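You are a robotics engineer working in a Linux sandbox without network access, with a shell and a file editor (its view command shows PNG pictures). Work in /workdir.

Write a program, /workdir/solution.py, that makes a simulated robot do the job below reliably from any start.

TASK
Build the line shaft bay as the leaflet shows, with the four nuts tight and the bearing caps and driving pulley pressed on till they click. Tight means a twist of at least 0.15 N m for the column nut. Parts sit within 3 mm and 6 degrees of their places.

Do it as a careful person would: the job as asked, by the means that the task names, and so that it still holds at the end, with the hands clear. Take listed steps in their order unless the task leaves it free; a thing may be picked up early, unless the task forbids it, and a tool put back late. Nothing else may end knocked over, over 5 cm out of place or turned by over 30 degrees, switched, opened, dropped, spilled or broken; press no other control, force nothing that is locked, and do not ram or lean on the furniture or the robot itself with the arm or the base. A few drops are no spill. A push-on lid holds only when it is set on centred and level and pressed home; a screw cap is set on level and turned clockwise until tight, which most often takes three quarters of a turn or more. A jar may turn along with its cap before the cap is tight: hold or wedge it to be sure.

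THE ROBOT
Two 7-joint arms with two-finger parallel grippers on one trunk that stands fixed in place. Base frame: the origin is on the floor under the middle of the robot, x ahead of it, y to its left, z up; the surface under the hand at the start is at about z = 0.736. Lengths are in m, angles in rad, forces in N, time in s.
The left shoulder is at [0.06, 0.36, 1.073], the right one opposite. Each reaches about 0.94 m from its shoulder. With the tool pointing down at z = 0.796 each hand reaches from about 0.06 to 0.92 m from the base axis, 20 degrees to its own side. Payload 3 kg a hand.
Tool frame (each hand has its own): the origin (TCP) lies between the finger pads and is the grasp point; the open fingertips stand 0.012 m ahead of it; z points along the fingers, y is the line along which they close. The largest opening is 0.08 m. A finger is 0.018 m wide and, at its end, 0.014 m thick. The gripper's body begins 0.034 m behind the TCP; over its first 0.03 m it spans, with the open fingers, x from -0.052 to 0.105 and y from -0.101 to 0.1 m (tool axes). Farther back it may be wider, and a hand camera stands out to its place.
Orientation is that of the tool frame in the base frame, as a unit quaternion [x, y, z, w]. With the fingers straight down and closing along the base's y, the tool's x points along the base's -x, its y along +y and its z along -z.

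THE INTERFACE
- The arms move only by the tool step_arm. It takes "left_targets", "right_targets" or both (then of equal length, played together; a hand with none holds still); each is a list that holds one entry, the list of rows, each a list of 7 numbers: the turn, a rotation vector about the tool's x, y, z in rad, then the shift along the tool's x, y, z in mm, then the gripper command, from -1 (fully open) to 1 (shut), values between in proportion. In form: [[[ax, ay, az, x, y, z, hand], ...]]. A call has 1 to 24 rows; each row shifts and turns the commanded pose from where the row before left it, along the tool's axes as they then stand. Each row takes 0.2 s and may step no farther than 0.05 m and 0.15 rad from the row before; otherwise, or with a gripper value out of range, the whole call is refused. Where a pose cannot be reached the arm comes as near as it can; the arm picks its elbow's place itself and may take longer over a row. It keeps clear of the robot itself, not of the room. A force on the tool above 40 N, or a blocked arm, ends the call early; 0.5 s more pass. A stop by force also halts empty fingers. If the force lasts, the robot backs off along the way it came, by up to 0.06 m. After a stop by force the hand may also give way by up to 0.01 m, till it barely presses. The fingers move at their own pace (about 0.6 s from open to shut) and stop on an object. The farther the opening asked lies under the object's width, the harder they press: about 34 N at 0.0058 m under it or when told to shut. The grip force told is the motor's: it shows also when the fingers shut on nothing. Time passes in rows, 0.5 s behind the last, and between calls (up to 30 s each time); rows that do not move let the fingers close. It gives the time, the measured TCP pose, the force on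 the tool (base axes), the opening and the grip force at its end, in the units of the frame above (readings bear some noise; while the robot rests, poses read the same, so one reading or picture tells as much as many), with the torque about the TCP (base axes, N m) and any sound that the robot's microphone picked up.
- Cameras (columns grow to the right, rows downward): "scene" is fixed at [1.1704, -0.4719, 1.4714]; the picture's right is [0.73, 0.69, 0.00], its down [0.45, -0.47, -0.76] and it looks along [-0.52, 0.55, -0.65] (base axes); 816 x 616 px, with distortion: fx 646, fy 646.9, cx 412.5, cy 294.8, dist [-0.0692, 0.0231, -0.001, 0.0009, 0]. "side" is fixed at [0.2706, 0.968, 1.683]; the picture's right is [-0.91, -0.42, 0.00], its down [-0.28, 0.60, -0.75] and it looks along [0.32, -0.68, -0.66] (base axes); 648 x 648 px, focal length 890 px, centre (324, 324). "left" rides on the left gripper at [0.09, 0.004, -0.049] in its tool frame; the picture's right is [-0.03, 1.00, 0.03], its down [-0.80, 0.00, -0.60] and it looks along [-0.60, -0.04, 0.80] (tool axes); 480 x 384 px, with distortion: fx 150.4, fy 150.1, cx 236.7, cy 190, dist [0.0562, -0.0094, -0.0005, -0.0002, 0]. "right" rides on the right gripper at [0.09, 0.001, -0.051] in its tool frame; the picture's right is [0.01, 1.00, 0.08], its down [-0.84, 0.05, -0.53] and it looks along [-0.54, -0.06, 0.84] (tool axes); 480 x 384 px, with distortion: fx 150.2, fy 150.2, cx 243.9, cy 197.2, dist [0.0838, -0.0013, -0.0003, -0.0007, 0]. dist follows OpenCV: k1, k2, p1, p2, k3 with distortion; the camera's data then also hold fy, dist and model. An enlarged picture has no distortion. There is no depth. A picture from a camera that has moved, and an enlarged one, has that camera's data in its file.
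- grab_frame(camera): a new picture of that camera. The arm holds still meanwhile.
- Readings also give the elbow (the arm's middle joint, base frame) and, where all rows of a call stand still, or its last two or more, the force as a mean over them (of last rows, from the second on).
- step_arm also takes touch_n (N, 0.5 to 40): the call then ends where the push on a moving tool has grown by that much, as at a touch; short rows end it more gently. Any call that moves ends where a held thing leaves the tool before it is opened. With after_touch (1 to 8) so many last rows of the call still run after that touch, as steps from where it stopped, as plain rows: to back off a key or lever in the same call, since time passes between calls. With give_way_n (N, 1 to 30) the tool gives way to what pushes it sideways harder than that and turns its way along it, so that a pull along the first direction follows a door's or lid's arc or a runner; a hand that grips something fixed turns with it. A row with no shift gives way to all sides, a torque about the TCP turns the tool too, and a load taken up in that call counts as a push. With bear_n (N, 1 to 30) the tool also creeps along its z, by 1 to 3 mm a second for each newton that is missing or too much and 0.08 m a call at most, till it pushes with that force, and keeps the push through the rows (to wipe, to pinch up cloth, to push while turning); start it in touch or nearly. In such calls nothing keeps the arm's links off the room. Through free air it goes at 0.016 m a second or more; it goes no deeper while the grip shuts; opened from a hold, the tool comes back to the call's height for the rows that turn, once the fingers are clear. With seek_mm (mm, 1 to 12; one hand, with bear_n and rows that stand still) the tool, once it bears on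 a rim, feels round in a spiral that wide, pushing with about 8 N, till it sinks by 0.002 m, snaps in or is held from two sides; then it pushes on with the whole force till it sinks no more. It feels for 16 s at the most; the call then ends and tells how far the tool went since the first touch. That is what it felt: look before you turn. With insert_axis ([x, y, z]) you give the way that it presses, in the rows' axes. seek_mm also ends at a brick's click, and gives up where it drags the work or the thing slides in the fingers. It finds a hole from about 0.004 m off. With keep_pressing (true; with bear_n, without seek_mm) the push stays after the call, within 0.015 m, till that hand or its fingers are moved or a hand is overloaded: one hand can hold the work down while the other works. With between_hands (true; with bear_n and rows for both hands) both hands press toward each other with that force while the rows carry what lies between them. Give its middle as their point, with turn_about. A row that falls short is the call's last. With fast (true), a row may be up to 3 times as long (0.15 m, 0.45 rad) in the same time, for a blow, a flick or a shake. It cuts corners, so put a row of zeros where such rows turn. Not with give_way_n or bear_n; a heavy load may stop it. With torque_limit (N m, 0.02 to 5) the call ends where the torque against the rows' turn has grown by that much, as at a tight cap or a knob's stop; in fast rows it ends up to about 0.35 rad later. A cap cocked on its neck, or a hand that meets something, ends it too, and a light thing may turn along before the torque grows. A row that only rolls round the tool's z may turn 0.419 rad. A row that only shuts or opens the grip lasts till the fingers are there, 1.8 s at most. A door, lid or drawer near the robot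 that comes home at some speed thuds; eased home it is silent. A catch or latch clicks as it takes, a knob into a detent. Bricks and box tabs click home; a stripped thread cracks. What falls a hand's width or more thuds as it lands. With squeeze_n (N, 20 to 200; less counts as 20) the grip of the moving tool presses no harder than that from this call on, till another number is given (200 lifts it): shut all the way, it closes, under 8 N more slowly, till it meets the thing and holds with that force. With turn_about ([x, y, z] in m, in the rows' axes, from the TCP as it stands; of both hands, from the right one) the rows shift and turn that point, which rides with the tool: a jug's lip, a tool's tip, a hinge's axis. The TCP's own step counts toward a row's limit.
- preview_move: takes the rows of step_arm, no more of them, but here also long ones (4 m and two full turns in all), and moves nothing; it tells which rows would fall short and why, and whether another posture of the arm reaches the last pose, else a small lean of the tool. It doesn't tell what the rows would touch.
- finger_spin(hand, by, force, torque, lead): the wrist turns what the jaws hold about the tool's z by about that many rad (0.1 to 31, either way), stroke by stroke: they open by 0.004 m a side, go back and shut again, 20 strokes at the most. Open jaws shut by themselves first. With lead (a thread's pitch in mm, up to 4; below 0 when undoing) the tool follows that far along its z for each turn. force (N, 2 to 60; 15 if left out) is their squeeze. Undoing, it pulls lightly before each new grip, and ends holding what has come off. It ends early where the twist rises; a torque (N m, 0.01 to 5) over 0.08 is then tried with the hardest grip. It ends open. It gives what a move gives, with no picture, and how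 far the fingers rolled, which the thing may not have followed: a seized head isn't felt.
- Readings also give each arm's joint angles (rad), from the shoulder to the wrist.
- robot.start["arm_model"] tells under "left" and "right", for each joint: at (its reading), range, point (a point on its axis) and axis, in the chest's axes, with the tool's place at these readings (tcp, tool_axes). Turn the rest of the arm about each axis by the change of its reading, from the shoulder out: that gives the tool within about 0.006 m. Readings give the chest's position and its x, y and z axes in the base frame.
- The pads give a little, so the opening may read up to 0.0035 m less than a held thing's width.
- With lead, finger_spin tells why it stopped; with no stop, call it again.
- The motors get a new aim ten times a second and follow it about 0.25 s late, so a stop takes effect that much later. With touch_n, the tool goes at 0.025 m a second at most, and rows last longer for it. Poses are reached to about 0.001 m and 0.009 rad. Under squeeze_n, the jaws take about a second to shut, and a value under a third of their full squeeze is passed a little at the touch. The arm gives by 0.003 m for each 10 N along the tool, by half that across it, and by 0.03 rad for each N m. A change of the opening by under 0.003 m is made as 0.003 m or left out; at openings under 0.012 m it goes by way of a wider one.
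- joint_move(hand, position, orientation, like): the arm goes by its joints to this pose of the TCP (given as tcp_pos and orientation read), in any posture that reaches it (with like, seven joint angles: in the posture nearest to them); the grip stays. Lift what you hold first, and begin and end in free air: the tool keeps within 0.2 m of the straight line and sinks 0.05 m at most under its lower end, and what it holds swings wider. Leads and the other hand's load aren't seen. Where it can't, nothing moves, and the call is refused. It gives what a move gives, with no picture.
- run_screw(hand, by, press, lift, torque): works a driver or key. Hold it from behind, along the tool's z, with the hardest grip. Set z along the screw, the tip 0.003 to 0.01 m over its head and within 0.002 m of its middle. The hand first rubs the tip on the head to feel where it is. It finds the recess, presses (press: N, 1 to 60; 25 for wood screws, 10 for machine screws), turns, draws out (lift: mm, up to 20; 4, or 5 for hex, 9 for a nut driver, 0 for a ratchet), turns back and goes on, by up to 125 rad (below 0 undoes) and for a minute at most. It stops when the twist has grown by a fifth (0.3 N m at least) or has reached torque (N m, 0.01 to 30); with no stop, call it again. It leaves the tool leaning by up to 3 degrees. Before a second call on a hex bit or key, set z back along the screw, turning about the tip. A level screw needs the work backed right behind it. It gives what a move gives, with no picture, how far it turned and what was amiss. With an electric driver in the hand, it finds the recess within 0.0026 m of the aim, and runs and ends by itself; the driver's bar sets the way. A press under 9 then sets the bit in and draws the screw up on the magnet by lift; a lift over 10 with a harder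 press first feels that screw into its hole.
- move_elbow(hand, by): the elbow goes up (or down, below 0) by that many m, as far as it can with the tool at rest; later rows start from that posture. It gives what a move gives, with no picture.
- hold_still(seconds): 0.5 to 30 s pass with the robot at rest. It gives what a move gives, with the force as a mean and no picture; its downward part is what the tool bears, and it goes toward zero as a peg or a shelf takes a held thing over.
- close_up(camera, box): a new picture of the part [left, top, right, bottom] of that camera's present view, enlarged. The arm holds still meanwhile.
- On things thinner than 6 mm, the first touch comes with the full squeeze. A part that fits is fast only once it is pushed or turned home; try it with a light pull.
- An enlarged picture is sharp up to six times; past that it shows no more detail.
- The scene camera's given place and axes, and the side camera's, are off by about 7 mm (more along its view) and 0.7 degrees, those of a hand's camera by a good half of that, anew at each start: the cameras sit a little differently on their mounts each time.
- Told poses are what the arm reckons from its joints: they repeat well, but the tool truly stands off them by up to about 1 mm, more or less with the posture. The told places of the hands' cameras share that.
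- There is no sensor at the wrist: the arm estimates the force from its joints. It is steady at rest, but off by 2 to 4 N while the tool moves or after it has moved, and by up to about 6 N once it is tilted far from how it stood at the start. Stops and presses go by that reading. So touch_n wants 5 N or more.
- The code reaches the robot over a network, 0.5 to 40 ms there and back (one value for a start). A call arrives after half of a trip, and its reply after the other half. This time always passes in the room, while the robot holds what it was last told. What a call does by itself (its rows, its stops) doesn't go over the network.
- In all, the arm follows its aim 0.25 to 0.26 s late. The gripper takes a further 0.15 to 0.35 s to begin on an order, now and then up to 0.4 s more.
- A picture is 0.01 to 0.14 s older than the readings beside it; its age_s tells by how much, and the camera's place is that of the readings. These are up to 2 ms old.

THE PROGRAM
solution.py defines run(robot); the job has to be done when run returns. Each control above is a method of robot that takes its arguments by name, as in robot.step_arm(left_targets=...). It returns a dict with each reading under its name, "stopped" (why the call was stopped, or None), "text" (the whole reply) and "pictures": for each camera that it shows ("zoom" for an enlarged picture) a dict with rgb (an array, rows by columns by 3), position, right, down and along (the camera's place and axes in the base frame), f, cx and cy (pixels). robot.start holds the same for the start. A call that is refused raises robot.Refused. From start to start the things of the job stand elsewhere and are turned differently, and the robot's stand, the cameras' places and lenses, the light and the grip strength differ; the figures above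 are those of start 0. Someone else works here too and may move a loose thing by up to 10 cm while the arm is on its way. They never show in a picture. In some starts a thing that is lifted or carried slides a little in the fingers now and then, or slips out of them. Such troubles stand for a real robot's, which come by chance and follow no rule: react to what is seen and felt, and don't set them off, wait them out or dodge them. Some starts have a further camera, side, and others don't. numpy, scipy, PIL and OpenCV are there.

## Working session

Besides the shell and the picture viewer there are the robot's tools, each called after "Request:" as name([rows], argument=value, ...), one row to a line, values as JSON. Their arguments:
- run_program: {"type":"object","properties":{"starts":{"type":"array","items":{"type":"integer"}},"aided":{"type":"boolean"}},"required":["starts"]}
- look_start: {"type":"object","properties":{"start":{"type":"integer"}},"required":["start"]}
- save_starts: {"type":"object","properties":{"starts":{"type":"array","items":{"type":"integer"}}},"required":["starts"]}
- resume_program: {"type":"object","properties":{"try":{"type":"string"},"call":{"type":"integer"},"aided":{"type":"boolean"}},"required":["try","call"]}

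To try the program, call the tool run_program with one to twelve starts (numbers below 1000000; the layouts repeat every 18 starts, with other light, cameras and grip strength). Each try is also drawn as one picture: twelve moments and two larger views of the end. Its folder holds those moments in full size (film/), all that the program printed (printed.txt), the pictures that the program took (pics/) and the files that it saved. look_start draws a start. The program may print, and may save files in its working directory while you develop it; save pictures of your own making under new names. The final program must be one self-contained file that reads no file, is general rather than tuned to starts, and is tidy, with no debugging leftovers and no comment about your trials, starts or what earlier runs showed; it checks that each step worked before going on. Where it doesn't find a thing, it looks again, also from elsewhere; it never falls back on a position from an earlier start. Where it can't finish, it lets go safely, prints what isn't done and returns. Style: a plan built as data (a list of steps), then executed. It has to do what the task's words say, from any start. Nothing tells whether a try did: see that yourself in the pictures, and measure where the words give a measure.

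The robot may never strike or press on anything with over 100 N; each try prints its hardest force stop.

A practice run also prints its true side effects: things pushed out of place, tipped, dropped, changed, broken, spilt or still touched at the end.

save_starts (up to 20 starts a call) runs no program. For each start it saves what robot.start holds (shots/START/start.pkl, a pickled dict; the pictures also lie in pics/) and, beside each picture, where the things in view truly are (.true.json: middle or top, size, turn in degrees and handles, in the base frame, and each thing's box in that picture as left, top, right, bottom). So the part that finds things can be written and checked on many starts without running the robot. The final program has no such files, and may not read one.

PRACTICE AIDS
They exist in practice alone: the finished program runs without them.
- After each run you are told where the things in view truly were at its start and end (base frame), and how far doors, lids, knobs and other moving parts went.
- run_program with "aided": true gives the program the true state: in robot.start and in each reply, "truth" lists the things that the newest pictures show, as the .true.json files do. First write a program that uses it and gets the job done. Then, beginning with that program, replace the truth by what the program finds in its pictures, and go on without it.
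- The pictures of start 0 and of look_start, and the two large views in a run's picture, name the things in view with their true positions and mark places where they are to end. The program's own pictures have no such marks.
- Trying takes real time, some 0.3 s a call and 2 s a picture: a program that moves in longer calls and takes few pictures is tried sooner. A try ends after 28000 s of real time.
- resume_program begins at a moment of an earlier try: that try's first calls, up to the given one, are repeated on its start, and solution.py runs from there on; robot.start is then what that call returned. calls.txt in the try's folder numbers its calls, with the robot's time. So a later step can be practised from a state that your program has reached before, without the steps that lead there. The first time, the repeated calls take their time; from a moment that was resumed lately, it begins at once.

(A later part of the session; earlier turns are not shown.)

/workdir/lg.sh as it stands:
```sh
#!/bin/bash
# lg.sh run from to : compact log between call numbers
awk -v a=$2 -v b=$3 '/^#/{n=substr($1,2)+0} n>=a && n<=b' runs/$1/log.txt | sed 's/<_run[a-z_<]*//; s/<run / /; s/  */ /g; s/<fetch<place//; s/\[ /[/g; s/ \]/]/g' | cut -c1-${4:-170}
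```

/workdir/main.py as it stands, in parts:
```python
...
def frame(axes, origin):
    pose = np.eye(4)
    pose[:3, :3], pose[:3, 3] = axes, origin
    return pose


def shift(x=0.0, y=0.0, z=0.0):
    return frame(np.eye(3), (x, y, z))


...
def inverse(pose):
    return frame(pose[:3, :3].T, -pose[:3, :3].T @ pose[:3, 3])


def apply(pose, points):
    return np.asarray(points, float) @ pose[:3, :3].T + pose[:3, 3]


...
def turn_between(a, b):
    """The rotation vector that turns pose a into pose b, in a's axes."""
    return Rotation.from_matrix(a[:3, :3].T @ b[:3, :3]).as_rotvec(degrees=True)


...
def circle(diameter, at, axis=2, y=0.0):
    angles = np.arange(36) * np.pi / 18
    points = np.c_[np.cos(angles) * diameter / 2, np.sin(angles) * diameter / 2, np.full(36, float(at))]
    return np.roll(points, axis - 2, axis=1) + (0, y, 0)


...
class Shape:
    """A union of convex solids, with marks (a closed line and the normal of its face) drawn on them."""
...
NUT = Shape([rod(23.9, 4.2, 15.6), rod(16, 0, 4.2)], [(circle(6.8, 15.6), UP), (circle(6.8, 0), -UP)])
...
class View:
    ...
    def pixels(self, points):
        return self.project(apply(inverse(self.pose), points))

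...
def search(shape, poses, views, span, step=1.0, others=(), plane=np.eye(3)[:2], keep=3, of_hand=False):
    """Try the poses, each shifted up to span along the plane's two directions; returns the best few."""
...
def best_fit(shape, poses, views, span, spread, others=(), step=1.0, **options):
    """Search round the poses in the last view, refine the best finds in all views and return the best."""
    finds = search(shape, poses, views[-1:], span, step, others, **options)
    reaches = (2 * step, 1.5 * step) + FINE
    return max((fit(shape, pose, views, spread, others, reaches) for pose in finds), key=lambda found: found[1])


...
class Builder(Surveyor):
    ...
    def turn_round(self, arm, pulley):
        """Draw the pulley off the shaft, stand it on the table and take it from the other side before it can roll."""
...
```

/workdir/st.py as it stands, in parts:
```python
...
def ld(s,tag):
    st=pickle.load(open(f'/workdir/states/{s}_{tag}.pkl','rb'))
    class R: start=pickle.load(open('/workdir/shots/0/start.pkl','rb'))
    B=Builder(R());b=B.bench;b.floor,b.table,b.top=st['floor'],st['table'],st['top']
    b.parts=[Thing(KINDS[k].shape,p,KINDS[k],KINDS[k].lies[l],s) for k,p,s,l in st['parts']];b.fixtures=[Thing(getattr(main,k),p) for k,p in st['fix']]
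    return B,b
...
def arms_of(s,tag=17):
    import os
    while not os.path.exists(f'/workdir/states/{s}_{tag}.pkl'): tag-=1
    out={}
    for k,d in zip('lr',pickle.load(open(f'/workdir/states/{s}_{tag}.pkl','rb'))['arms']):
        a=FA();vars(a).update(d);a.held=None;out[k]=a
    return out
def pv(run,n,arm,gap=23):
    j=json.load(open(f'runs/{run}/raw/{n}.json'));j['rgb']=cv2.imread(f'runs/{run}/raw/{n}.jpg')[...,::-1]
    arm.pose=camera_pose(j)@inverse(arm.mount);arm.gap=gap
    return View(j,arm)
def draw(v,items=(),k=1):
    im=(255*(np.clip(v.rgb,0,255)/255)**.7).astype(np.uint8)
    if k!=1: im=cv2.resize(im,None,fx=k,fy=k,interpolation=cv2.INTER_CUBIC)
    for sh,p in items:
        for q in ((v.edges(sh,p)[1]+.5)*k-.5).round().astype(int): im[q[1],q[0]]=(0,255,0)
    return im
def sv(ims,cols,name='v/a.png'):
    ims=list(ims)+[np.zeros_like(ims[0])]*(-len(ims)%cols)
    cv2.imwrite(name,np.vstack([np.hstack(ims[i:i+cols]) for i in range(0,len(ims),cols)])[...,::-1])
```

```bash
cd /workdir && ./lg.sh 032_start17 548 636 150 | grep -v "hold\|go<\|sight_floor" | cut -c1-150
```

```text
#551 t698 step r take<take<fetch p[584.3 -148.1 833.9] F[-0.3 0. 0.1] M-0.09 g46.4/0 
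 fit201 @553 sight<take<take NUT met 0.92 len 80 x [-0.06 -0.3 -0.12 0. 0. 0.]
#554 t700 step r take<take<fetch p[583.1 -148.3 788.7] F[-1.1 -1.4 -0.2] M-0.04 g46.4/0 
 fit202 @556 sight<take<take NUT met 0.89 len 168 x [-0.21 0.03 0.28 0. 0. 0.]
#557 t703 step r arrive<take<take p[582.8 -148. 753.3] F[-1.5 -0.7 1.7] M0.09 g46.4/0 
#558 t704 step r grasp<take<take p[582.9 -148. 753.3] F[-1.5 -0.7 2.] M0.10 g23.0/27 
#559 t705 step r grasp<take<take p[582.7 -148.4 778.4] F[-1.3 -1. 2.3] M-0.01 g23.0/27 
 fit203 @561 sight_held<grasp<take NUT met 0.60 len 72 x [0.4 -0.11 0.16 -0.02 0.34 0.]
 fit204 @561 sight_held<grasp<take NUT met 0.78 len 72 x [0.85 -0.09 -0.58 -0.05 -0.08 0.01]
 fit205 @561 sight_held<grasp<take NUT met 0.76 len 71 x [0.48 -0.09 -0.22 -0.06 -0.29 0.01]
 fit206 @561 sight_held<grasp<take NUT met 0.71 len 72 x [0.5 -0.09 -0.3 -0.02 -0.93 -0.]
 fit208 @566 sight_seat<line_up<place GIRDER met 0.54 len 433 x [-0.8 1.61 -0.16 0. 0. 0.]
 fit209 @566 sight_seat<line_up<place STUD met 0.80 len 66 x [-0.51 0.04 0. 0. 0. 0.]
#567 t712 step r line_up<place<screw_on p[664.1 -87.5 916.5] F[0.3 0.4 1.4] M-0.03 g23.0/28 
 fit210 @569 sight_held<line_up<place NUT met 0.73 len 72 x [0.35 -0.07 -0.03 0. -0.08 -0.]
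 fit211 @570 sight_seat<line_up<place GIRDER met 0.56 len 755 x [-0.97 2.34 -0.83 0. 0. 0.]
 fit212 @570 sight_seat<line_up<place STUD met 0.71 len 130 x [-0.54 0.1 0. 0. 0. 0.]
#571 t714 step r arrive<line_up<place p[664.8 -88.3 908.4] F[-1.1 -0.3 0.6] M0.18 g22.7/27 
#572 t715 step r place<screw_on {'touch_n': 7} p[664.8 -88. 908.4] F[-0.9 -1.3 1.] M0.13 g22.7/27 stopped in row 3 (right hand): the force on the tool
#573 t716 step r place<screw_on {'bear_n': 12.0} p[665.4 -87.4 908.2] F[-2.1 -2.1 12.1] M0.20 g22.7/27 
#574 t717 step r place<screw_on p[665.2 -87.9 908.2] F[-0.9 -0.5 6.3] M0.15 g22.7/28 
 fit214 @579 sight_seat<line_up<place GIRDER met 0.59 len 416 x [-0.5 2.21 -0.69 0. 0. 0.]
 fit215 @579 sight_seat<line_up<place STUD met 0.57 len 66 x [-0.43 0.36 0. 0. 0. 0.]
#580 t722 step r line_up<place<screw_on p[664.7 -88.8 915.8] F[0.3 -0.6 0.5] M0.13 g22.7/27 
 fit216 @582 sight_held<line_up<place NUT met 0.60 len 72 x [-0.05 -0. 0.09 -0.01 0.46 0.]
 fit217 @582 sight_held<line_up<place NUT met 0.77 len 72 x [0.69 -0.05 -0.58 0.01 0.57 -0.01]
 fit218 @582 sight_held<line_up<place NUT met 0.76 len 72 x [0.73 -0.05 -0.56 0.01 -0.87 -0.01]
 fit219 @582 sight_held<line_up<place NUT met 0.74 len 72 x [-0.24 -0.09 0.13 -0.02 0.69 -0.]
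 fit220 @583 sight_seat<line_up<place GIRDER met 0.54 len 786 x [-0.64 2.23 -0.55 0. 0. 0.]
 fit221 @583 sight_seat<line_up<place STUD met 0.73 len 130 x [-0.55 0.19 0. 0. 0. 0.]
#584 t724 step r arrive<line_up<place p[665.1 -88.1 908.7] F[0.4 -0.9 0.8] M0.09 g22.7/27 
#585 t725 step r place<screw_on {'touch_n': 7} p[664.7 -88. 908.4] F[0.1 -0.1 1.8] M-0.01 g22.7/27 stopped in row 4 (right hand): the force on the too
#586 t726 step r place<screw_on {'bear_n': 12.0} p[664.9 -87.8 908.3] F[-0.7 -0.3 11.8] M0.01 g22.7/27 
#587 t743 step r place<screw_on {'bear_n': 12.0, 'seek_mm': 2} p[664.4 -86.1 908.6] F[-3.6 -1.1 11.8] M0.00 g22.7/27 the right tool went since the fir
#588 t744 step r place<screw_on p[664. -88.1 908.3] F[-1. 0.9 4.1] M0.03 g22.7/27 
 fit223 @593 sight_seat<line_up<place GIRDER met 0.60 len 446 x [0.34 1.77 -0.48 0. 0. 0.]
 fit224 @593 sight_seat<line_up<place STUD met 0.79 len 66 x [-0.68 0.98 0. 0. 0. 0.]
#594 t748 step r line_up<place<screw_on p[663.6 -89.3 916.4] F[0.5 -0.3 0.3] M-0.03 g22.7/27 
 fit225 @596 sight_held<line_up<place NUT met 0.74 len 73 x [0.17 -0. 0.11 -0.01 0.12 0.]
 fit226 @597 sight_seat<line_up<place GIRDER met 0.53 len 796 x [0.49 0.93 0.03 0. 0. 0.]
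 fit227 @597 sight_seat<line_up<place STUD met 0.70 len 130 x [-0.27 0.85 0. 0. 0. 0.]
#598 t750 step r arrive<line_up<place p[663.3 -88.7 909.3] F[0.8 -0.6 0.5] M-0.08 g22.7/27 
#599 t751 step r place<screw_on {'touch_n': 7} p[664.4 -88.4 908.4] F[1.1 -1.7 0.3] M0.00 g22.7/27 stopped in row 4 (right hand): the force on the too
#600 t752 step r place<screw_on {'bear_n': 12.0} p[664.8 -88.2 908.4] F[0.2 -2.1 11.4] M-0.01 g22.7/27 
#601 t769 step r place<screw_on {'bear_n': 12.0, 'seek_mm': 3} p[666.3 -90.2 908.7] F[-1.1 0.9 8.3] M0.08 g22.7/27 the right tool went since the first
#602 t770 step r place<screw_on p[662.9 -89.6 908.6] F[1.6 0.4 1.8] M0.14 g22.7/27 
!! near left nut: the nut does not go into its seat
 fit228 @607 sight_held<lower<set_down NUT met 0.75 len 73 x [-0.04 0.02 0.09 -0.01 0.09 0.]
#608 t776 step r lower<set_down<let_go p[584.4 -147.2 758.2] F[-0.2 -1.5 -0.3] M0.18 g22.7/27 
#609 t778 step r lower<set_down<let_go {'touch_n': 6} p[584.7 -147.5 754.] F[-0.8 -2.7 1.4] M0.25 g22.7/27 
#610 t779 step r release<set_down<let_go p[584.9 -147.5 752.8] F[-0.5 -2.2 -0.7] M0.21 g31.0/0 
#611 t780 step r release<set_down<let_go p[585.1 -147.7 796.8] F[0.4 -2. -0.5] M0.10 g31.0/0 
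 TAKE nut 0 right w24 cost14 [583. -148. 754.] yaw15 tilt10 roll7 bend[8. 1.] slack259 -> [661. -91. 901.] yaw45 tilt10 roll-22 bend[33. 4.] slack181
#615 t785 step r take<take<fetch p[582.6 -148.1 834.4] F[0.1 -1.1 3.] M0.02 g45.7/0 
 fit229 @617 sight<take<take NUT met 0.91 len 80 x [-0.21 0.08 -0.03 0. 0. 0.]
#618 t787 step r take<take<fetch p[585.1 -147.2 789.8] F[-1.5 -2.5 0.2] M0.11 g45.7/0 
 fit230 @620 sight<take<take NUT met 0.78 len 168 x [1.71 0.1 -0.99 0. 0. 0.]
#621 t789 step r arrive<take<take p[586.9 -146.7 752.8] F[0.8 -0.4 -0.7] M0.13 g45.7/0 
#622 t791 step r grasp<take<take p[586.7 -146.6 752.7] F[0.8 -0.3 -0.3] M0.15 g23.0/27 
#623 t792 step r grasp<take<take p[586.9 -146.8 777.2] F[1. -0.4 0.4] M0.16 g23.0/28 
 fit231 @625 sight_held<grasp<take NUT met 0.62 len 72 x [0.3 -0.17 -0. -0.03 0.1 0.01]
 fit232 @625 sight_held<grasp<take NUT met 0.71 len 73 x [-0.34 0.02 0.25 0.02 0.97 0.]
 fit233 @625 sight_held<grasp<take NUT met 0.70 len 73 x [-0.37 0.02 0.17 0.02 -0.45 0.]
 fit234 @625 sight_held<grasp<take NUT met 0.63 len 72 x [-0.28 -0.09 0.28 -0.03 0.62 -0.03]
!! near left nut: the nut slipped out of the fingers
#630 t800 step r stands<find_parts<recover p[640.8 -129.8 1038.] F[-1.4 0. -1.3] M-0.11 g79.9/0 
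 fit235 @633 identify<identify<scan NUT met 0.55 len 133 x [-0.12 -0.57 -0.04 0. 0. -0.18]
 fit236 @633 identify<identify<scan NUT met 0.55 len 133 x [-0.12 -0.57 -0.04 0. 0. -0.18]
 fit237 @633 identify<identify<scan NUT met 0.55 len 133 x [-0.12 -0.57 -0.04 0. 0. -0.18]
 fit238 @633 identify<identify<scan CAP met 0.49 len 224 x [0.57 0.31 0.02 0. 0. 2.35]
 ID [612. -185.] nut0:0.35 nut1:0.43 nut2:0.55 bea0:0.31 bea1:0.35 bea2:0.43 cap0:0.35 cap1:0.32 cap2:0.49 ADDED
 ID [367. -93.] nut0:0.16 nut1:0.21 nut2:0.12 bea0:0.17 bea1:0.23 bea2:0.25 cap0:0.16 cap1:0.18 cap2:0.22 
!! near left nut: no hand can bring a nut to its place
!! near left nut: no hand can bring a nut to its place
!! near left nut: no hand can bring a nut to its place
!! FAILED 10
END
```

```bash
cd /workdir && cat > mo.py <<'E'
import cv2,numpy as np,sys
# mo.py cols run:r123 run:o45 ...  (r raw, o overlay; last 480 px of overlay)
cols=int(sys.argv[1]);ims=[];run=None
for a in sys.argv[2:]:
    if ':' in a: run,a=a.split(':')
    if a[0]=='r': im=cv2.imread(f'runs/{run}/raw/{a[1:]}.jpg');ims.append((255*(im/255)**.7).astype(np.uint8))
    else:
        im=cv2.imread(f'runs/{run}/ov/{int(a[1:]):03d}.jpg')
        ims+=[im[:,k:k+480] for k in range(0,im.shape[1],480)] if a[0]=='O' else [im[:,-480:]]
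ims=[cv2.resize(i,(480,384)) for i in ims]
ims+=[np.zeros_like(ims[0])]*(-len(ims)%cols)
cv2.imwrite('v/a.png',np.vstack([np.hstack(ims[i:i+cols]) for i in range(0,len(ims),cols)]))
E
python3 mo.py 3 032_start17:r633 o235 r632 032_start32:r714 r723 r727
```

```text
(no output)
```

View /workdir/v/a.png

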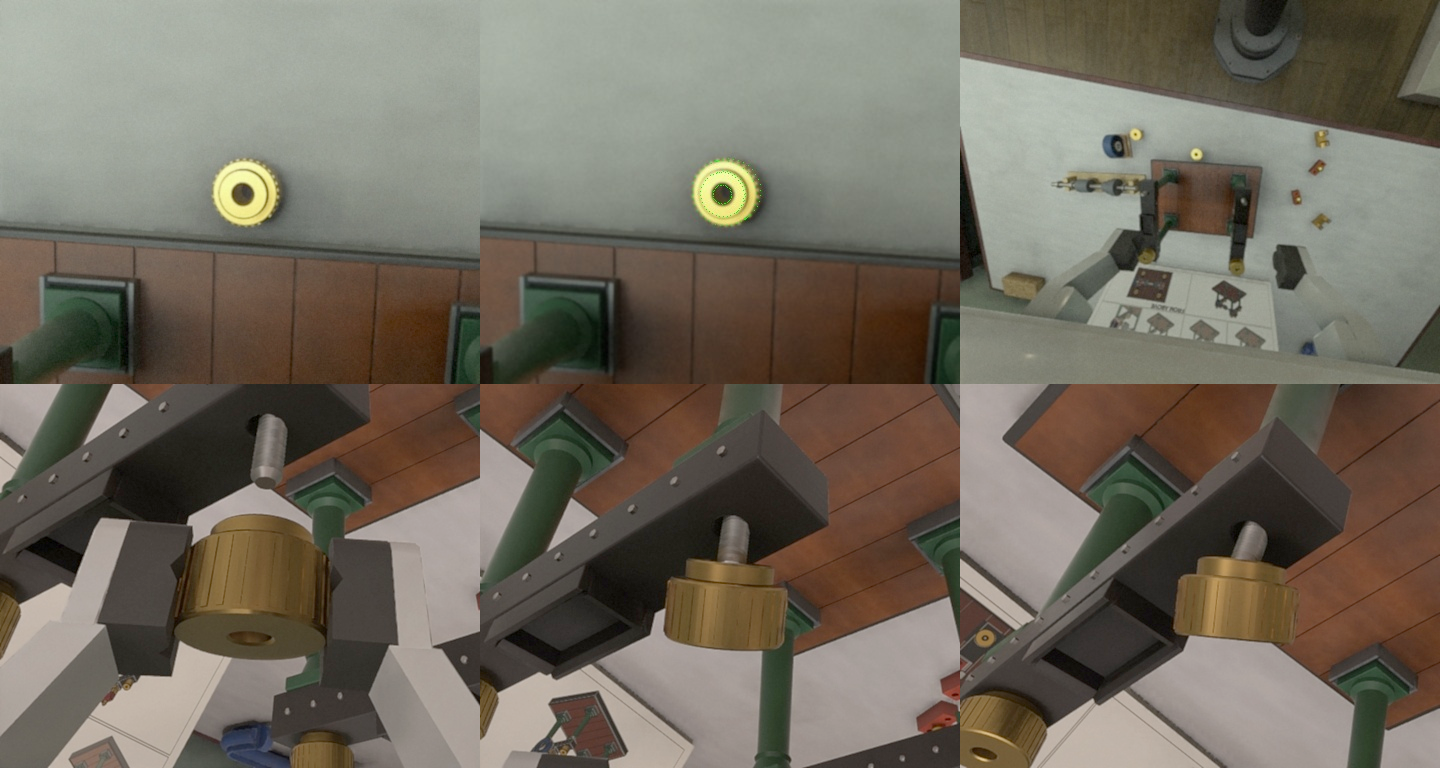

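```bash
cd /workdir && cat > t20.py <<'E'
from st import *
import re
def takes(run,kind):
    """yield (side, pos, [sight calls], grasp pose line, held call)"""
    L=open(f'runs/{run}/log.txt').read().split('  TAKE ')[1:]
    for blk in L:
        h=blk.split('\n')[0].split()
        if h[0]!=kind or h[1]!='0': continue
        sights=sorted({int(m) for m in re.findall(r'@(\d+) sight<take',blk)})
        held=re.findall(r'@(\d+) sight_held',blk)
        g=re.search(r'grasp<take\S* +p\[([^\]]*)\].* g([\d.]+)/',blk)
        if len(sights)==2 and held and g:
            yield h[2][0],np.array(g.group(1).split(),float),sights,float(g.group(2)),sorted({int(x) for x in held}),blk
RUNS=[f'032_start{s}' for s in (18,39,23,10,11,30,32,34,17)]
if __name__=='__main__':
    ims=[]
    for run in ('032_start39','032_start32'):
        s=int(run.split('start')[1]);A=arms_of(s);B,b=ld(s,1)
        sd,p,sights,gap,held,blk=list(takes(run,'nut'))[1]
        views=[pv(run,n,A[sd],46) for n in sights]
        pose,met=best_fit(NUT,[shift(p[0],p[1],b.table)],views,4,(2,2,1,0,0,0))
        print(pose[:3,3]-p,pose[2,3]-b.table,met)
        v=views[1];c=v.pixels(apply(pose,[NUT.middle]))[0]
        for it in ([],[(NUT,pose)]):
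            im=draw(v,it,4);x,y=(c*4).astype(int);ims.append(im[y-330:y+330,x-330:x+330])
    sv(ims,2)
E
python3 t20.py
```

```text
[  0.4   0.5 -14.3] 0.30613263462532814 0.8101258239749833
[ -0.6   0.1 -14.5] -0.499405492181495 0.7467851037955441
```

View /workdir/v/a.png

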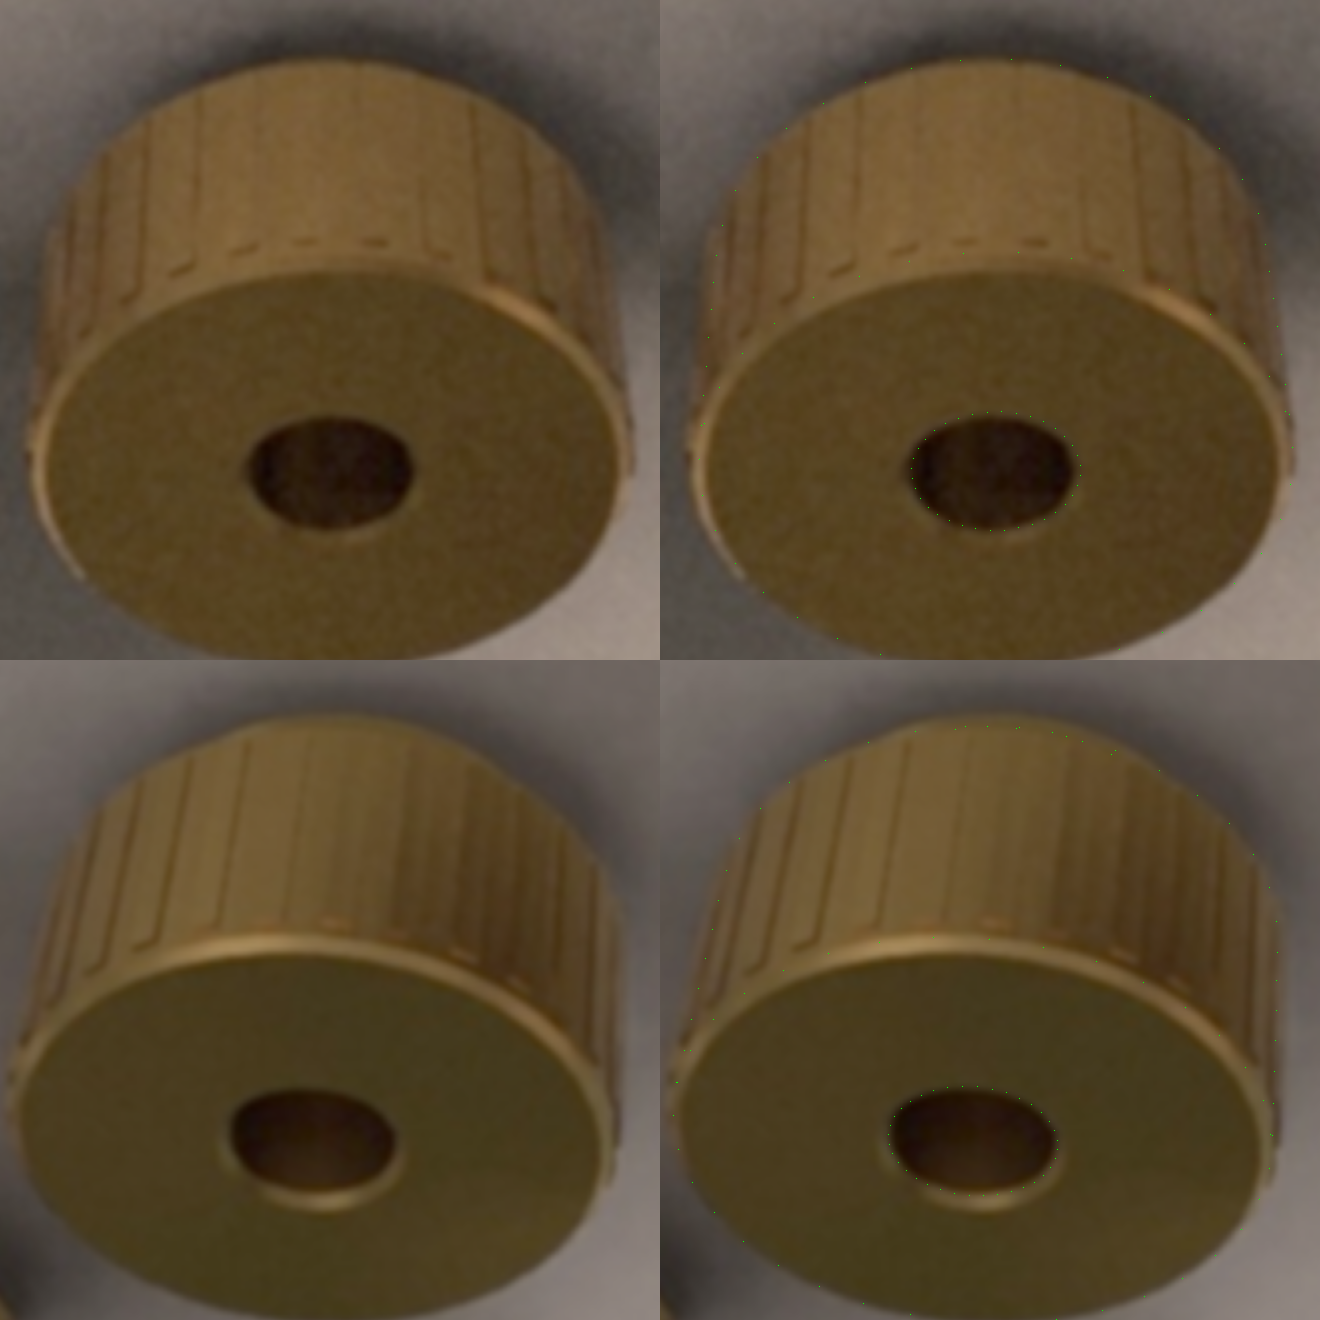

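```bash
cd /workdir && cat > t21.py <<'E'
from t20 import *
np.set_printoptions(precision=2,suppress=True,linewidth=200)
def mk(q):
    D,z0,z1,dn,zn,dt,zt,db=q
    return Shape([rod(D,z0,z1),rod(dn,zn,z0)],[(circle(dt,zt),UP),(circle(db,z1),UP)],creases=False,step=1.5)
def data():
    out=[]
    for run in RUNS:
        s=int(run.split('start')[1]);A=arms_of(s);B,b=ld(s,1)
        for sd,p,sights,gap,held,blk in takes(run,'nut'):
            if p[2]>b.table+30: continue
            views=[pv(run,n,A[sd],46) for n in sights];hv=pv(run,held[0],A[sd],gap)
            out.append(dict(run=run,n=held[0],views=views,hv=hv,G=frame(hv.tool[:3,:3],p),table=b.table,held=held,arm=A[sd],gap=gap))
    return out
def evalu(sh,d,verbose=False):
    p0=shift(*d['G'][:2,3],d['table']) if 'pose' not in d else d['pose']
    pose,met=best_fit(sh,[p0],d['views'],3,(2,2,1,0,0,0),keep=1) if 'pose' not in d else fit(sh,p0,d['views'],(2,2,1,0,0,0))
    d['pose']=pose
    g=inverse(d['G'])@pose;g[1,3]=0
    h=d['hv'];p2,m2=fit(sh,h.tool@g,[h],(0.7,0.3,0.5,0.3,0.7,0.4),reaches=(2,)+FINE,axes=h.tool)
    p3,m3=fit(sh,p2,[h],(2,0.3,2,0.5,3,0.8),reaches=(2,)+FINE,axes=h.tool)
    f=lambda p:np.r_[(inverse(h.tool)@p-g)[[0,2],3],turn_between(h.tool@g,p)@(h.tool@g)[:3,:3].T@h.tool[:3,1]]
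    d['p2']=p2
    return np.r_[met,pose[2,3]-d['table'],m2,f(p2),m3,f(p3)]
if __name__=='__main__':
    D=data();print(len(D))
    for name,sh in (('old',NUT),('new',mk((24,4.4,15.6,18,.3,22.8,16,6.7)))):
        R=np.array([evalu(sh,d) for d in D]);print(name,np.median(R,0),R.std(0))
    q=np.array((24,4.4,15.6,18,.3,22.8,16,6.7))
    def score(q):
        sh=mk(q);R=np.array([evalu(sh,d) for d in D[::2]]);return R[:,[0,2]].mean(),R
    best=score(q)[0]
    for step in (.3,.15):
      for k in range(8):
        for sg in (1,-1):
            while True:
                t=q.copy();t[k]+=sg*step;sc=score(t)[0]
                if sc>best+.001: q,best=t,sc
                else: break
      print(q,best,flush=True)
    R=np.array([evalu(mk(q),d) for d in D]);print(np.median(R,0),R.std(0))
E
time python3 t21.py
```

```text
41
old [ 0.82 -0.44  0.69  0.09  0.06 -0.15  0.72  0.2  -0.13 -0.38] [0.05 0.4  0.06 0.24 0.21 0.17 0.05 0.72 0.37 0.69]
new [ 0.86 -0.38  0.88  0.03  0.16 -0.3   0.89 -0.29  0.21 -0.63] [0.04 0.59 0.05 0.24 0.26 0.14 0.05 0.47 0.39 0.36]
[24.   4.4 15.6 18.   0.3 23.1 16.   6.7] 0.8735686881056284
[24.15  4.4  15.6  18.    0.3  23.1  16.    6.7 ] 0.8760630368145252
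[ 0.88 -0.72  0.89  0.01  0.04 -0.17  0.89 -0.11  0.05 -0.31] [0.03 0.6  0.05 0.25 0.26 0.14 0.05 0.47 0.38 0.37]
real	0m28.969s
user	0m28.575s
sys	0m0.544s
```

```bash
cd /workdir && ./lg.sh 032_start30 850 904 170 | grep -v "hold\|sight_floor" | cut -c1-170
```

```text
#850 t1316 step l release<place p[797.4 65.2 949.9] F[0.1 0.5 0.7] M-0.03 g38.6/0 
 fit243 @852 inspect<place BEARING met 0.78 len 288 x [0.1 -0.23 -0.1 -0.62 0.13 -0.44]
== saved 14 call 852 real 1464
===== 14 line shaft
 TAKE shaft 0 right w10 cost40 [809. -164. 786.] yaw96 tilt10 roll-84 bend[53. 10.] slack32 -> [799. 138. 910.] yaw86 tilt51 roll-50 bend[8. 21.] slack30
#853 t1318 step l go<rest<travel p[794. 66.4 1059.2] F[0.9 -0.4 0.7] M0.10 g38.6/0 J[0.4 0.9 -0.1 0.7 0.2 1.5 -1.3]
#854 t1323 step l go<rest<travel p[620.7 558.7 1059.1] F[0.1 1.1 1.8] M0.10 g38.6/0 J[0.2 0.2 -0.5 1.9 0.1 1.1 -0.4]
#855 t1324 step l go<rest<travel p[619.9 561.4 1059.3] F[-0.1 -0.6 1.] M0.18 g38.6/0 J[0.2 0.2 -0.6 1.9 0.1 1.1 -0.4]
#856 t1328 step r go<travel<take p[808.8 -164.5 1059.8] F[0.4 -2.9 -2.2] M-0.03 g12.9/0 J[0.3 0.8 -0.1 0.8 0.3 1.5 -1.5]
#857 t1330 step r go<travel<take p[809. -164.4 866.6] F[0.5 -3.9 -1.3] M-0.03 g12.9/0 J[0.3 1. -0.1 1.1 0.3 1.1 -1.6]
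#858 t1332 step r take<take<fetch p[808.5 -164.7 865.4] F[0.8 -2.8 -0.9] M-0.08 g32.0/0 
 fit244 @860 sight<take<take SHAFT met 0.78 len 407 x [-0.15 0.22 -0.33 0. 0. 0.12]
 fit245 @860 sight<take<take SHAFT met 0.79 len 407 x [-0.28 -0.12 -0.86 0. 0. -0.67]
 fit246 @860 sight<take<take SHAFT met 0.78 len 407 x [-0.14 0.22 -0.33 0. 0. 0.92]
#861 t1334 step r take<take<fetch p[808.9 -163.9 819.4] F[0.4 -1.8 -1.5] M0.03 g32.0/0 
 fit247 @863 sight<take<take SHAFT met 0.76 len 771 x [0.02 0.08 0.23 0. 0. -0.03]
#864 t1336 step r arrive<take<take p[809.5 -163.5 785.5] F[-0.1 -2.5 0.5] M0.12 g32.0/0 
#865 t1337 step r grasp<take<take p[809.5 -163.6 785.5] F[1.1 -2.7 -0.2] M0.15 g9.2/33 
#866 t1338 step r grasp<take<take p[809.5 -163.4 809.8] F[1.4 -3.7 -6.6] M0.15 g9.2/33 
 fit248 @870 sight_held<grasp<take SHAFT met 0.72 len 535 x [0.17 -0.24 -0.22 0.01 -0.21 -0.08]
#871 t1341 step r go<travel<line_up p[809.4 -163.5 970.9] F[2.4 -1.6 -4.4] M-0.08 g9.2/33 J[0.3 0.9 -0.1 1. 0.3 1.2 -1.6]
#872 t1345 step r go<travel<line_up p[778.3 140.8 971.2] F[0.4 -1.5 -3.3] M0.26 g9.2/33 J[1. 1. -0.6 1.2 -0.1 0.2 -0.6]
#873 t1346 step r go<travel<line_up p[779.5 139.4 957.9] F[-0.1 -2.4 -3.2] M0.28 g9.2/33 J[1. 1.1 -0.6 1.2 -0.1 0.2 -0.6]
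 fit250 @877 sight_seat<line_up<place BEARING met 0.84 len 239 x [0.1 0.83 0.08 0. 0. 0.13]
#878 t1348 step r line_up<place p[799.3 137.9 939.4] F[0.5 -2.1 -2.5] M0.33 g9.2/33 
 fit251 @882 sight_held<line_up<place SHAFT met 0.78 len 525 x [0.2 0.05 -0.27 0.01 0.21 0.14]
 fit252 @884 sight_seat<line_up<place BEARING met 0.84 len 511 x [0.07 1.03 -0.24 0. 0. 0.15]
#885 t1350 step r arrive<line_up<place p[799.9 139. 931.3] F[1.3 -2.9 -3.5] M0.35 g9.2/34 
#886 t1352 step r place {'touch_n': 7} p[800.5 138.7 909.6] F[1.6 -1.9 0.] M0.30 g9.2/33 
#887 t1354 step r place {'bear_n': 12.0} p[800.5 138.9 909.6] F[0.3 -4.1 8.5] M0.32 g9.2/33 
#888 t1356 step r release<place p[800.5 138.8 909.6] F[2. -2.1 1.2] M0.35 g17.5/0 
#889 t1357 step r release<place p[801. 138.4 948.1] F[0.8 -3.4 -1.3] M0.40 g17.5/0 
 fit253 @892 inspect<place SHAFT met 0.30 len 313 x [0.13 0.7 0.44 0.79 -0.07 -0.05]
#893 t1359 step r go<inspect<place p[800.9 138.3 964.5] F[1.6 -3.2 -0.6] M0.51 g17.5/0 J[0.9 1.1 -0.5 1.1 -0.1 0.3 -0.6]
#894 t1360 step r go<inspect<place p[782. 139.9 965.8] F[2. -4.3 0.6] M0.59 g17.5/0 J[1. 1. -0.6 1.2 -0.1 0.2 -0.6]
#895 t1360 step r go<inspect<place p[781.9 139.8 950.5] F[2.9 -1.8 -0.3] M0.38 g17.5/0 J[1. 1.1 -0.6 1.2 -0.1 0.2 -0.6]
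 fit254 @898 inspect<place SHAFT met 0.20 len 321 x [-0.15 0.25 0.35 -0.39 0.02 -0.4]
#899 t1362 step r go<inspect<place p[781.6 140.1 995.3] F[1.3 -3. -1.6] M0.25 g17.5/0 J[1. 1. -0.6 1.2 -0.1 0.3 -0.6]
#900 t1364 step r go<inspect<place p[820.6 136.9 996.8] F[1.4 -2. -2.3] M0.31 g17.5/0 J[0.8 1.1 -0.5 0.9 -0.1 0.4 -0.7]
 fit255 @903 inspect<place SHAFT met 0.19 len 364 x [-0.35 0.34 0.96 -0.9 0.06 -0.06]
!! line shaft: the shaft is not in its seat
#904 t1366 step r go<rest<travel p[820.5 136.8 1059.9] F[3.3 -1.4 -1.5] M0.28 g17.5/0 J[0.8 1. -0.5 0.9 -0.1 0.5 -0.8]
```

```bash
cd /workdir && python3 mo.py 3 032_start30:r880 r891 r892 r897 r898 r875
```

```text
(no output)
```

View /workdir/v/a.png

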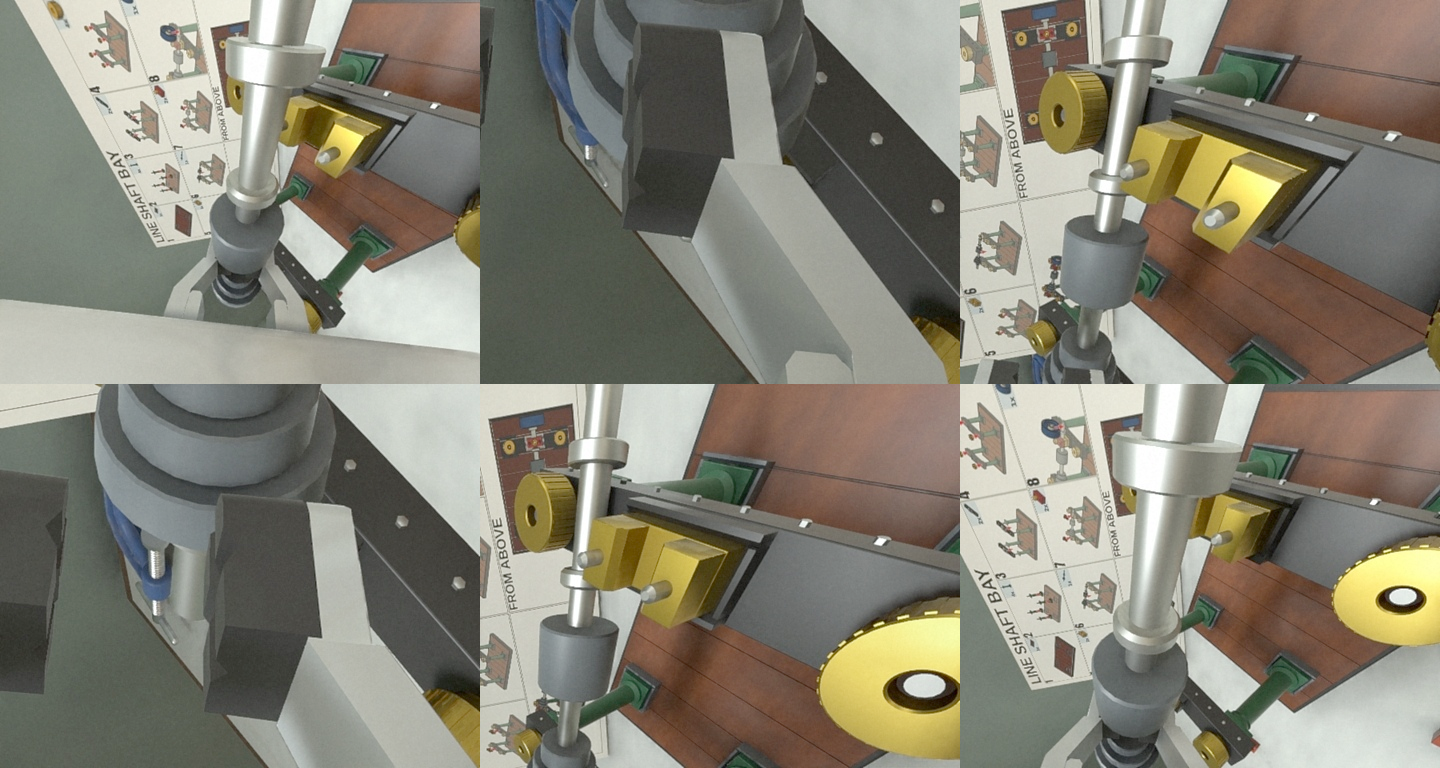

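```bash
cd /workdir && grep -n "force on the tool \(rose\|was\|exc\|above\)\|40 N\|blocked" runs/032_start34/log.txt | cut -c1-330 | head -3; for s in 18 39 23 10 11 34; do echo $s snaps $(grep -c "heard: snap" runs/032_start$s/log.txt) turn $(grep -c "grasp<turn_round.*g5" runs/032_start$s/log.txt) other: $(grep -o "heard: [a-z ]*" runs/032_start$s/log.txt | grep -v snap | sort | uniq -c); done
cat > ps.py <<'E'
import re,sys,glob,numpy as np
# placement stats: tries per placement, sink after the first touch, side force
for run in sorted(glob.glob(f'runs/{sys.argv[1]}_*')):
    out=[]
    for blk in open(run+'/log.txt').read().split('  TAKE ')[1:]:
        k=blk[:3]
        t=re.findall(r"step . place\S* \{'touch_n': \d\} p\[([^\]]*)\]",blk);r=re.search(r"release<place\S* +p\[([^\]]*)\]",blk)
        f=re.findall(r"step . place\S* \{'bear_n[^p]*p\[[^\]]*\] F\[([^\]]*)\]",blk)
        if not t: continue
        P=lambda s:np.array(s.split(),float)
        out.append(f"{k[0] if k!='cap' else 'C'}{'x%d'%len(t) if len(t)>1 else ''}:"+(f"{P(t[0])[2]-P(r.group(1))[2]:.0f}/{np.hypot(*P(f[-1])[:2]):.0f}" if r else 'FAIL'))
    print(run[9:],' '.join(out))
E
python3 ps.py 032; python3 ps.py 030
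```

```text
1163:#968 t1274 step l squeeze<push_home<press_on  p[727.7   4.7 916.1] F[ 0.9  2.4 -0.1] M-0.01 g0.0/21 stopped in row 1 (right hand): the force on the tool passed its limit at 40 N (the readings are from after the stop); the commanded pose is now the measured one | R p[ 716.9 -225.7  911.2] F[-0.6 -3.3  1. ] g12.0
18 snaps 3 turn 0 other:
39 snaps 3 turn 3 other:
23 snaps 3 turn 3 other:
10 snaps 3 turn 3 other:
11 snaps 3 turn 3 other:
34 snaps 3 turn 3 other: 1 heard: thud
start10 c:0/5 c:0/2 c:0/4 c:0/3 g:1/4 g:0/1 n:0/2 n:2/3 n:0/3 n:0/3 b:4/2 b:2/5 s:0/4 C:0/3 C:1/2
start11 c:0/5 c:0/4 c:0/7 c:0/6 g:0/4 g:0/4 nx2:7/3 n:-0/4 nx2:7/5 n:0/5 b:4/8 b:3/7 s:0/6 C:0/3 C:1/4
start13 c:0/4 c:0/5 c:0/3 c:0/3 g:0/3
start17 c:8/2 c:0/5 c:0/3 c:0/1 g:1/1 g:0/2 nx2:7/1 n:0/2 nx3:FAIL
start18 c:0/4 c:0/6 c:1/2 c:0/4 g:1/4 g:0/3 n:0/3 n:0/4 n:0/4 n:0/1 bx2:4/7 b:2/7 s:-0/4 C:0/3 C:0/3
start23 c:0/4 c:0/3 c:0/2 c:0/2 g:0/3 g:1/2 n:0/3 n:-0/3 n:0/1 n:0/1 b:2/2 b:2/4 s:0/3 C:0/3 C:0/1
start30 c:0/4 c:0/2 c:0/0 c:0/2 g:1/2 g:0/2 n:-0/2 n:0/3 n:0/2 n:-0/3 bx2:4/2 b:3/4 s:0/4
start32 c:0/2 c:0/5 c:0/4 c:0/3 g:1/1 g:1/2 n:0/1 nx3:FAIL n:0/1 n:0/1 nx2:8/1
start34 c:0/2 c:0/6 c:0/3 c:0/5 g:0/3 g:0/2 n:0/1 n:-0/1 n:0/0 n:0/2 b:4/2 b:4/6 s:1/1 C:0/3 C:0/1
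start39 c:0/3 c:0/0 c:0/3 c:0/2 g:0/2 g:0/5 n:0/2 n:-0/2 n:0/2 n:0/4 bx2:5/5 b:4/3 s:1/2 C:0/2 C:0/3
start1 c:0/4 c:0/3 c:0/5 c:0/3 g:0/0 g:0/5 n:2/2 n:0/2 n:-0/2 n:1/3 b:2/3 b:4/4 s:0/2 C:0/2 C:1/0
start15 c:0/2 c:0/3 c:0/4 c:0/5 g:0/5 g:0/7 n:0/3 n:-0/3 n:0/4 n:0/5 b:2/2 b:2/5 s:-0/6 C:7/3 C:1/4
start2 c:0/1 c:0/4 c:0/3 c:0/3 g:0/1 g:0/3 n:0/1 n:-0/1 n:0/2 n:0/1 b:3/5
start4 c:0/3 c:0/3 c:0/3 c:0/4 g:0/2 g:0/3 n:FAIL n:FAIL n:0/3 n:0/2 n:0/1 n:0/3 b:5/3 b:5/6 s:0/8 C:0/4 C:1/4
start6 c:0/1 c:0/3 c:0/1 c:0/1 g:2/5 g:1/2 n:-0/2 n:0/2 n:-0/2 n:0/1 b:4/2 b:2/6 s:0/2 C:0/3 C:0/3
start7 c:0/3 c:0/4 c:0/5 c:0/3 g:1/1 g:2/3 n:-0/2 n:0/3 n:0/3 n:7/0 b:2/5 b:2/3 s:1/2 C:0/1 C:0/1
start8 c:0/3 c:0/4 c:0/1 c:0/0 g:0/3 g:0/1 n:0/1 n:0/5 n:0/2 n:0/1 b:4/2 b:4/2 s:0/2 C:1/4 C:0/1
start9 c:0/3 c:0/2 c:0/2 c:0/3 g:2/4 g:0/1 n:-0/3 n:-0/2 n:-0/3 n:0/1 b:4/5 b:2/6 s:0/4 C:0/2 C:0/3
```

```bash
cd /workdir && ./lg.sh 032_start34 955 975 250 | sed 's/step l squeeze<push_home<press_on//' | cut -c1-130; ./lg.sh 032_start18 1 2000 | grep -A45 "left bearing" | grep "place {\|arrive<line\|release\|sight_seat\|sight_held" | cut -c1-130
```

```text
#955 t1264  p[725.3 4.9 915.6] F[0.2 10.4 0.6] M0.13 g0.0/22 R p[715.5 -225.7 912.2] F[-1.6 -12.4 1.1] g12.5
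#956 t1265  p[725.4 4.9 915.5] F[-1. 12.2 0.8] M0.10 g0.0/22 R p[715.4 -225.7 911.5] F[-0.6 -13.5 1.3] g12.2
#957 t1265  p[725.4 4.9 915.5] F[-0.2 14.2 0.8] M0.12 g0.0/22 R p[715.5 -225.6 911.7] F[-0.9 -15.2 1.1] g12.5
#958 t1266  p[725.5 4.9 915.6] F[-1.6 16.4 1.4] M0.10 g0.0/21 R p[715.4 -225.6 912.] F[-1.1 -17. 1.1] g12.5
#959 t1267  p[725.6 4.9 915.6] F[-1.5 16.4 1.2] M0.10 g0.0/22 R p[715.4 -225.6 912.] F[-1.1 -17. 1.] g12.5
#960 t1267  p[726.2 4.6 915.6] F[-2.4 18.1 1.4] M0.14 g0.0/22 R p[715.5 -225.4 912.3] F[-1.2 -18.7 1.] g12.5
#961 t1268  p[726.3 4.6 915.6] F[-2.5 20.4 2.] M0.13 g0.0/21 R p[715.7 -225.4 911.5] F[-1.7 -21.4 1.1] g12.5
#962 t1269  p[726.7 4.6 915.7] F[-3.8 22.4 3.2] M0.09 g0.0/22 R p[716. -225.4 911.7] F[-2.2 -22.9 0.7] g12.5
#963 t1270  p[726.7 4.6 915.7] F[-2.1 22.6 3.] M0.13 g0.0/22 R p[715.5 -225.3 912.] F[-1.5 -24.9 0.5] g12.5
#964 t1270  p[726.9 4.9 915.8] F[-2.9 24.6 3.] M0.11 g0.0/22 R p[715.9 -225.4 912.] F[-2.2 -26.4 0.5] g12.5
#965 t1271  p[727.2 4.7 916.] F[-3.9 26.4 3.6] M0.11 g0.0/22 R p[715.9 -225.5 911.5] F[-2.8 -26.4 0.5] g12.5
#966 t1272  p[727.3 4.8 916.] F[-2.2 26.8 3.2] M0.13 g0.0/22 R p[716. -225.4 911.5] F[-2.9 -27.9 0.5] g12.5
#967 t1272  p[727.4 4.8 916.1] F[-3.3 28.8 3.7] M0.10 g0.0/22 R p[715.9 -225.3 911.7] F[-3.1 -29.7 0.5] g12.5
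#968 t1274  p[727.7 4.7 916.1] F[0.9 2.4 -0.1] M-0.01 g0.0/21 stopped in row 1 (right hand): the force on the tool passed its limi
#969 t1275  p[727.9 4.7 915.9] F[0.2 3.7 0.3] M0.00 g0.0/22 R p[716.9 -225.7 910.6] F[-1.4 -4.1 0.8] g12.0
#970 t1276  p[728. 4.9 915.9] F[0.1 4.2 0.1] M-0.01 g0.0/22 R p[717.5 -225.4 911.5] F[-0.2 -5.6 0.6] g12.0
#971 t1276  p[728. 4.8 915.9] F[0.4 6. 0.6] M-0.02 g0.0/22 R p[717.5 -225.5 911.4] F[0.5 -7. 0.6] g12.0
#972 t1277  p[728.1 4.8 915.9] F[-0.3 7.7 0.6] M-0.03 g0.0/21 R p[717.8 -225.5 911.1] F[-0.9 -8. 0.8] g11.8
#973 t1278  p[728.4 4.4 915.7] F[-1. 9.5 0.6] M-0.07 g0.0/22 R p[717.6 -225.5 911.1] F[-0.9 -9.3 0.] g11.8
#974 t1279  p[728.3 4.5 915.7] F[-0.2 10.1 1.3] M-0.07 g0.0/22 R p[717.9 -225.3 910.7] F[-1.5 -10.9 0.5] g11.8
#975 t1279  p[728.4 4.5 915.7] F[-1.4 12. 1.5] M-0.07 g0.0/21 R p[718. -225.2 910.7] F[-1.5 -12.5 0.4] g11.8
#827 t1327 hold l sight_held<grasp<take p[718. 280.8 783.2] F[-1.6 -0.6 -1.7] M0.11 g31.6/43 
 fit261 @828 sight_held<grasp<take BEARING met 0.89 len 250 x [-0.26 0.32 0.11 -0.09 -0.18 0.02]
 fit263 @833 sight_seat<line_up<place GIRDER met 0.54 len 212 x [0.16 -0.15 0.01 0. 0. 0.]
#835 t1334 hold l sight_held<line_up<place p[775.5 136. 915.7] F[-2.4 -1.1 -1.5] M0.07 g31.6/42 
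 fit264 @836 sight_held<line_up<place BEARING met 0.87 len 254 x [0.12 -0.3 -0.26 0.03 0.31 -0.01]
 fit265 @837 sight_seat<line_up<place GIRDER met 0.54 len 386 x [-0.14 -0.16 0.65 0. 0. 0.]
#838 t1335 step l arrive<line_up<place p[776.4 134.6 909.5] F[-1.7 -1.3 0.2] M0.03 g31.6/43 
#839 t1336 step l arrive<line_up<place p[775.6 136. 908.8] F[-0.7 -0.4 -0.7] M0.00 g31.6/43 
#840 t1337 step l place {'touch_n': 7} p[775.8 135.1 903.7] F[-0.1 0.4 1.7] M0.20 g31.6/43 stopped in row 4 (left hand): the force
#841 t1338 step l place {'bear_n': 20} p[775.8 135.1 903.5] F[-7.9 2.3 17.4] M0.31 g31.6/43 
 fit267 @847 sight_seat<line_up<place GIRDER met 0.56 len 211 x [-1.18 -0.71 0.12 0. 0. 0.]
#849 t1344 hold l sight_held<line_up<place p[775.2 136.7 916.3] F[-0.5 -0.1 1.9] M0.04 g31.6/44 
 fit268 @850 sight_held<line_up<place BEARING met 0.87 len 252 x [0.04 0.17 0.11 -0.03 0.12 0.06]
 fit269 @851 sight_seat<line_up<place GIRDER met 0.61 len 382 x [-1.62 -0.51 0.92 0. 0. 0.]
```

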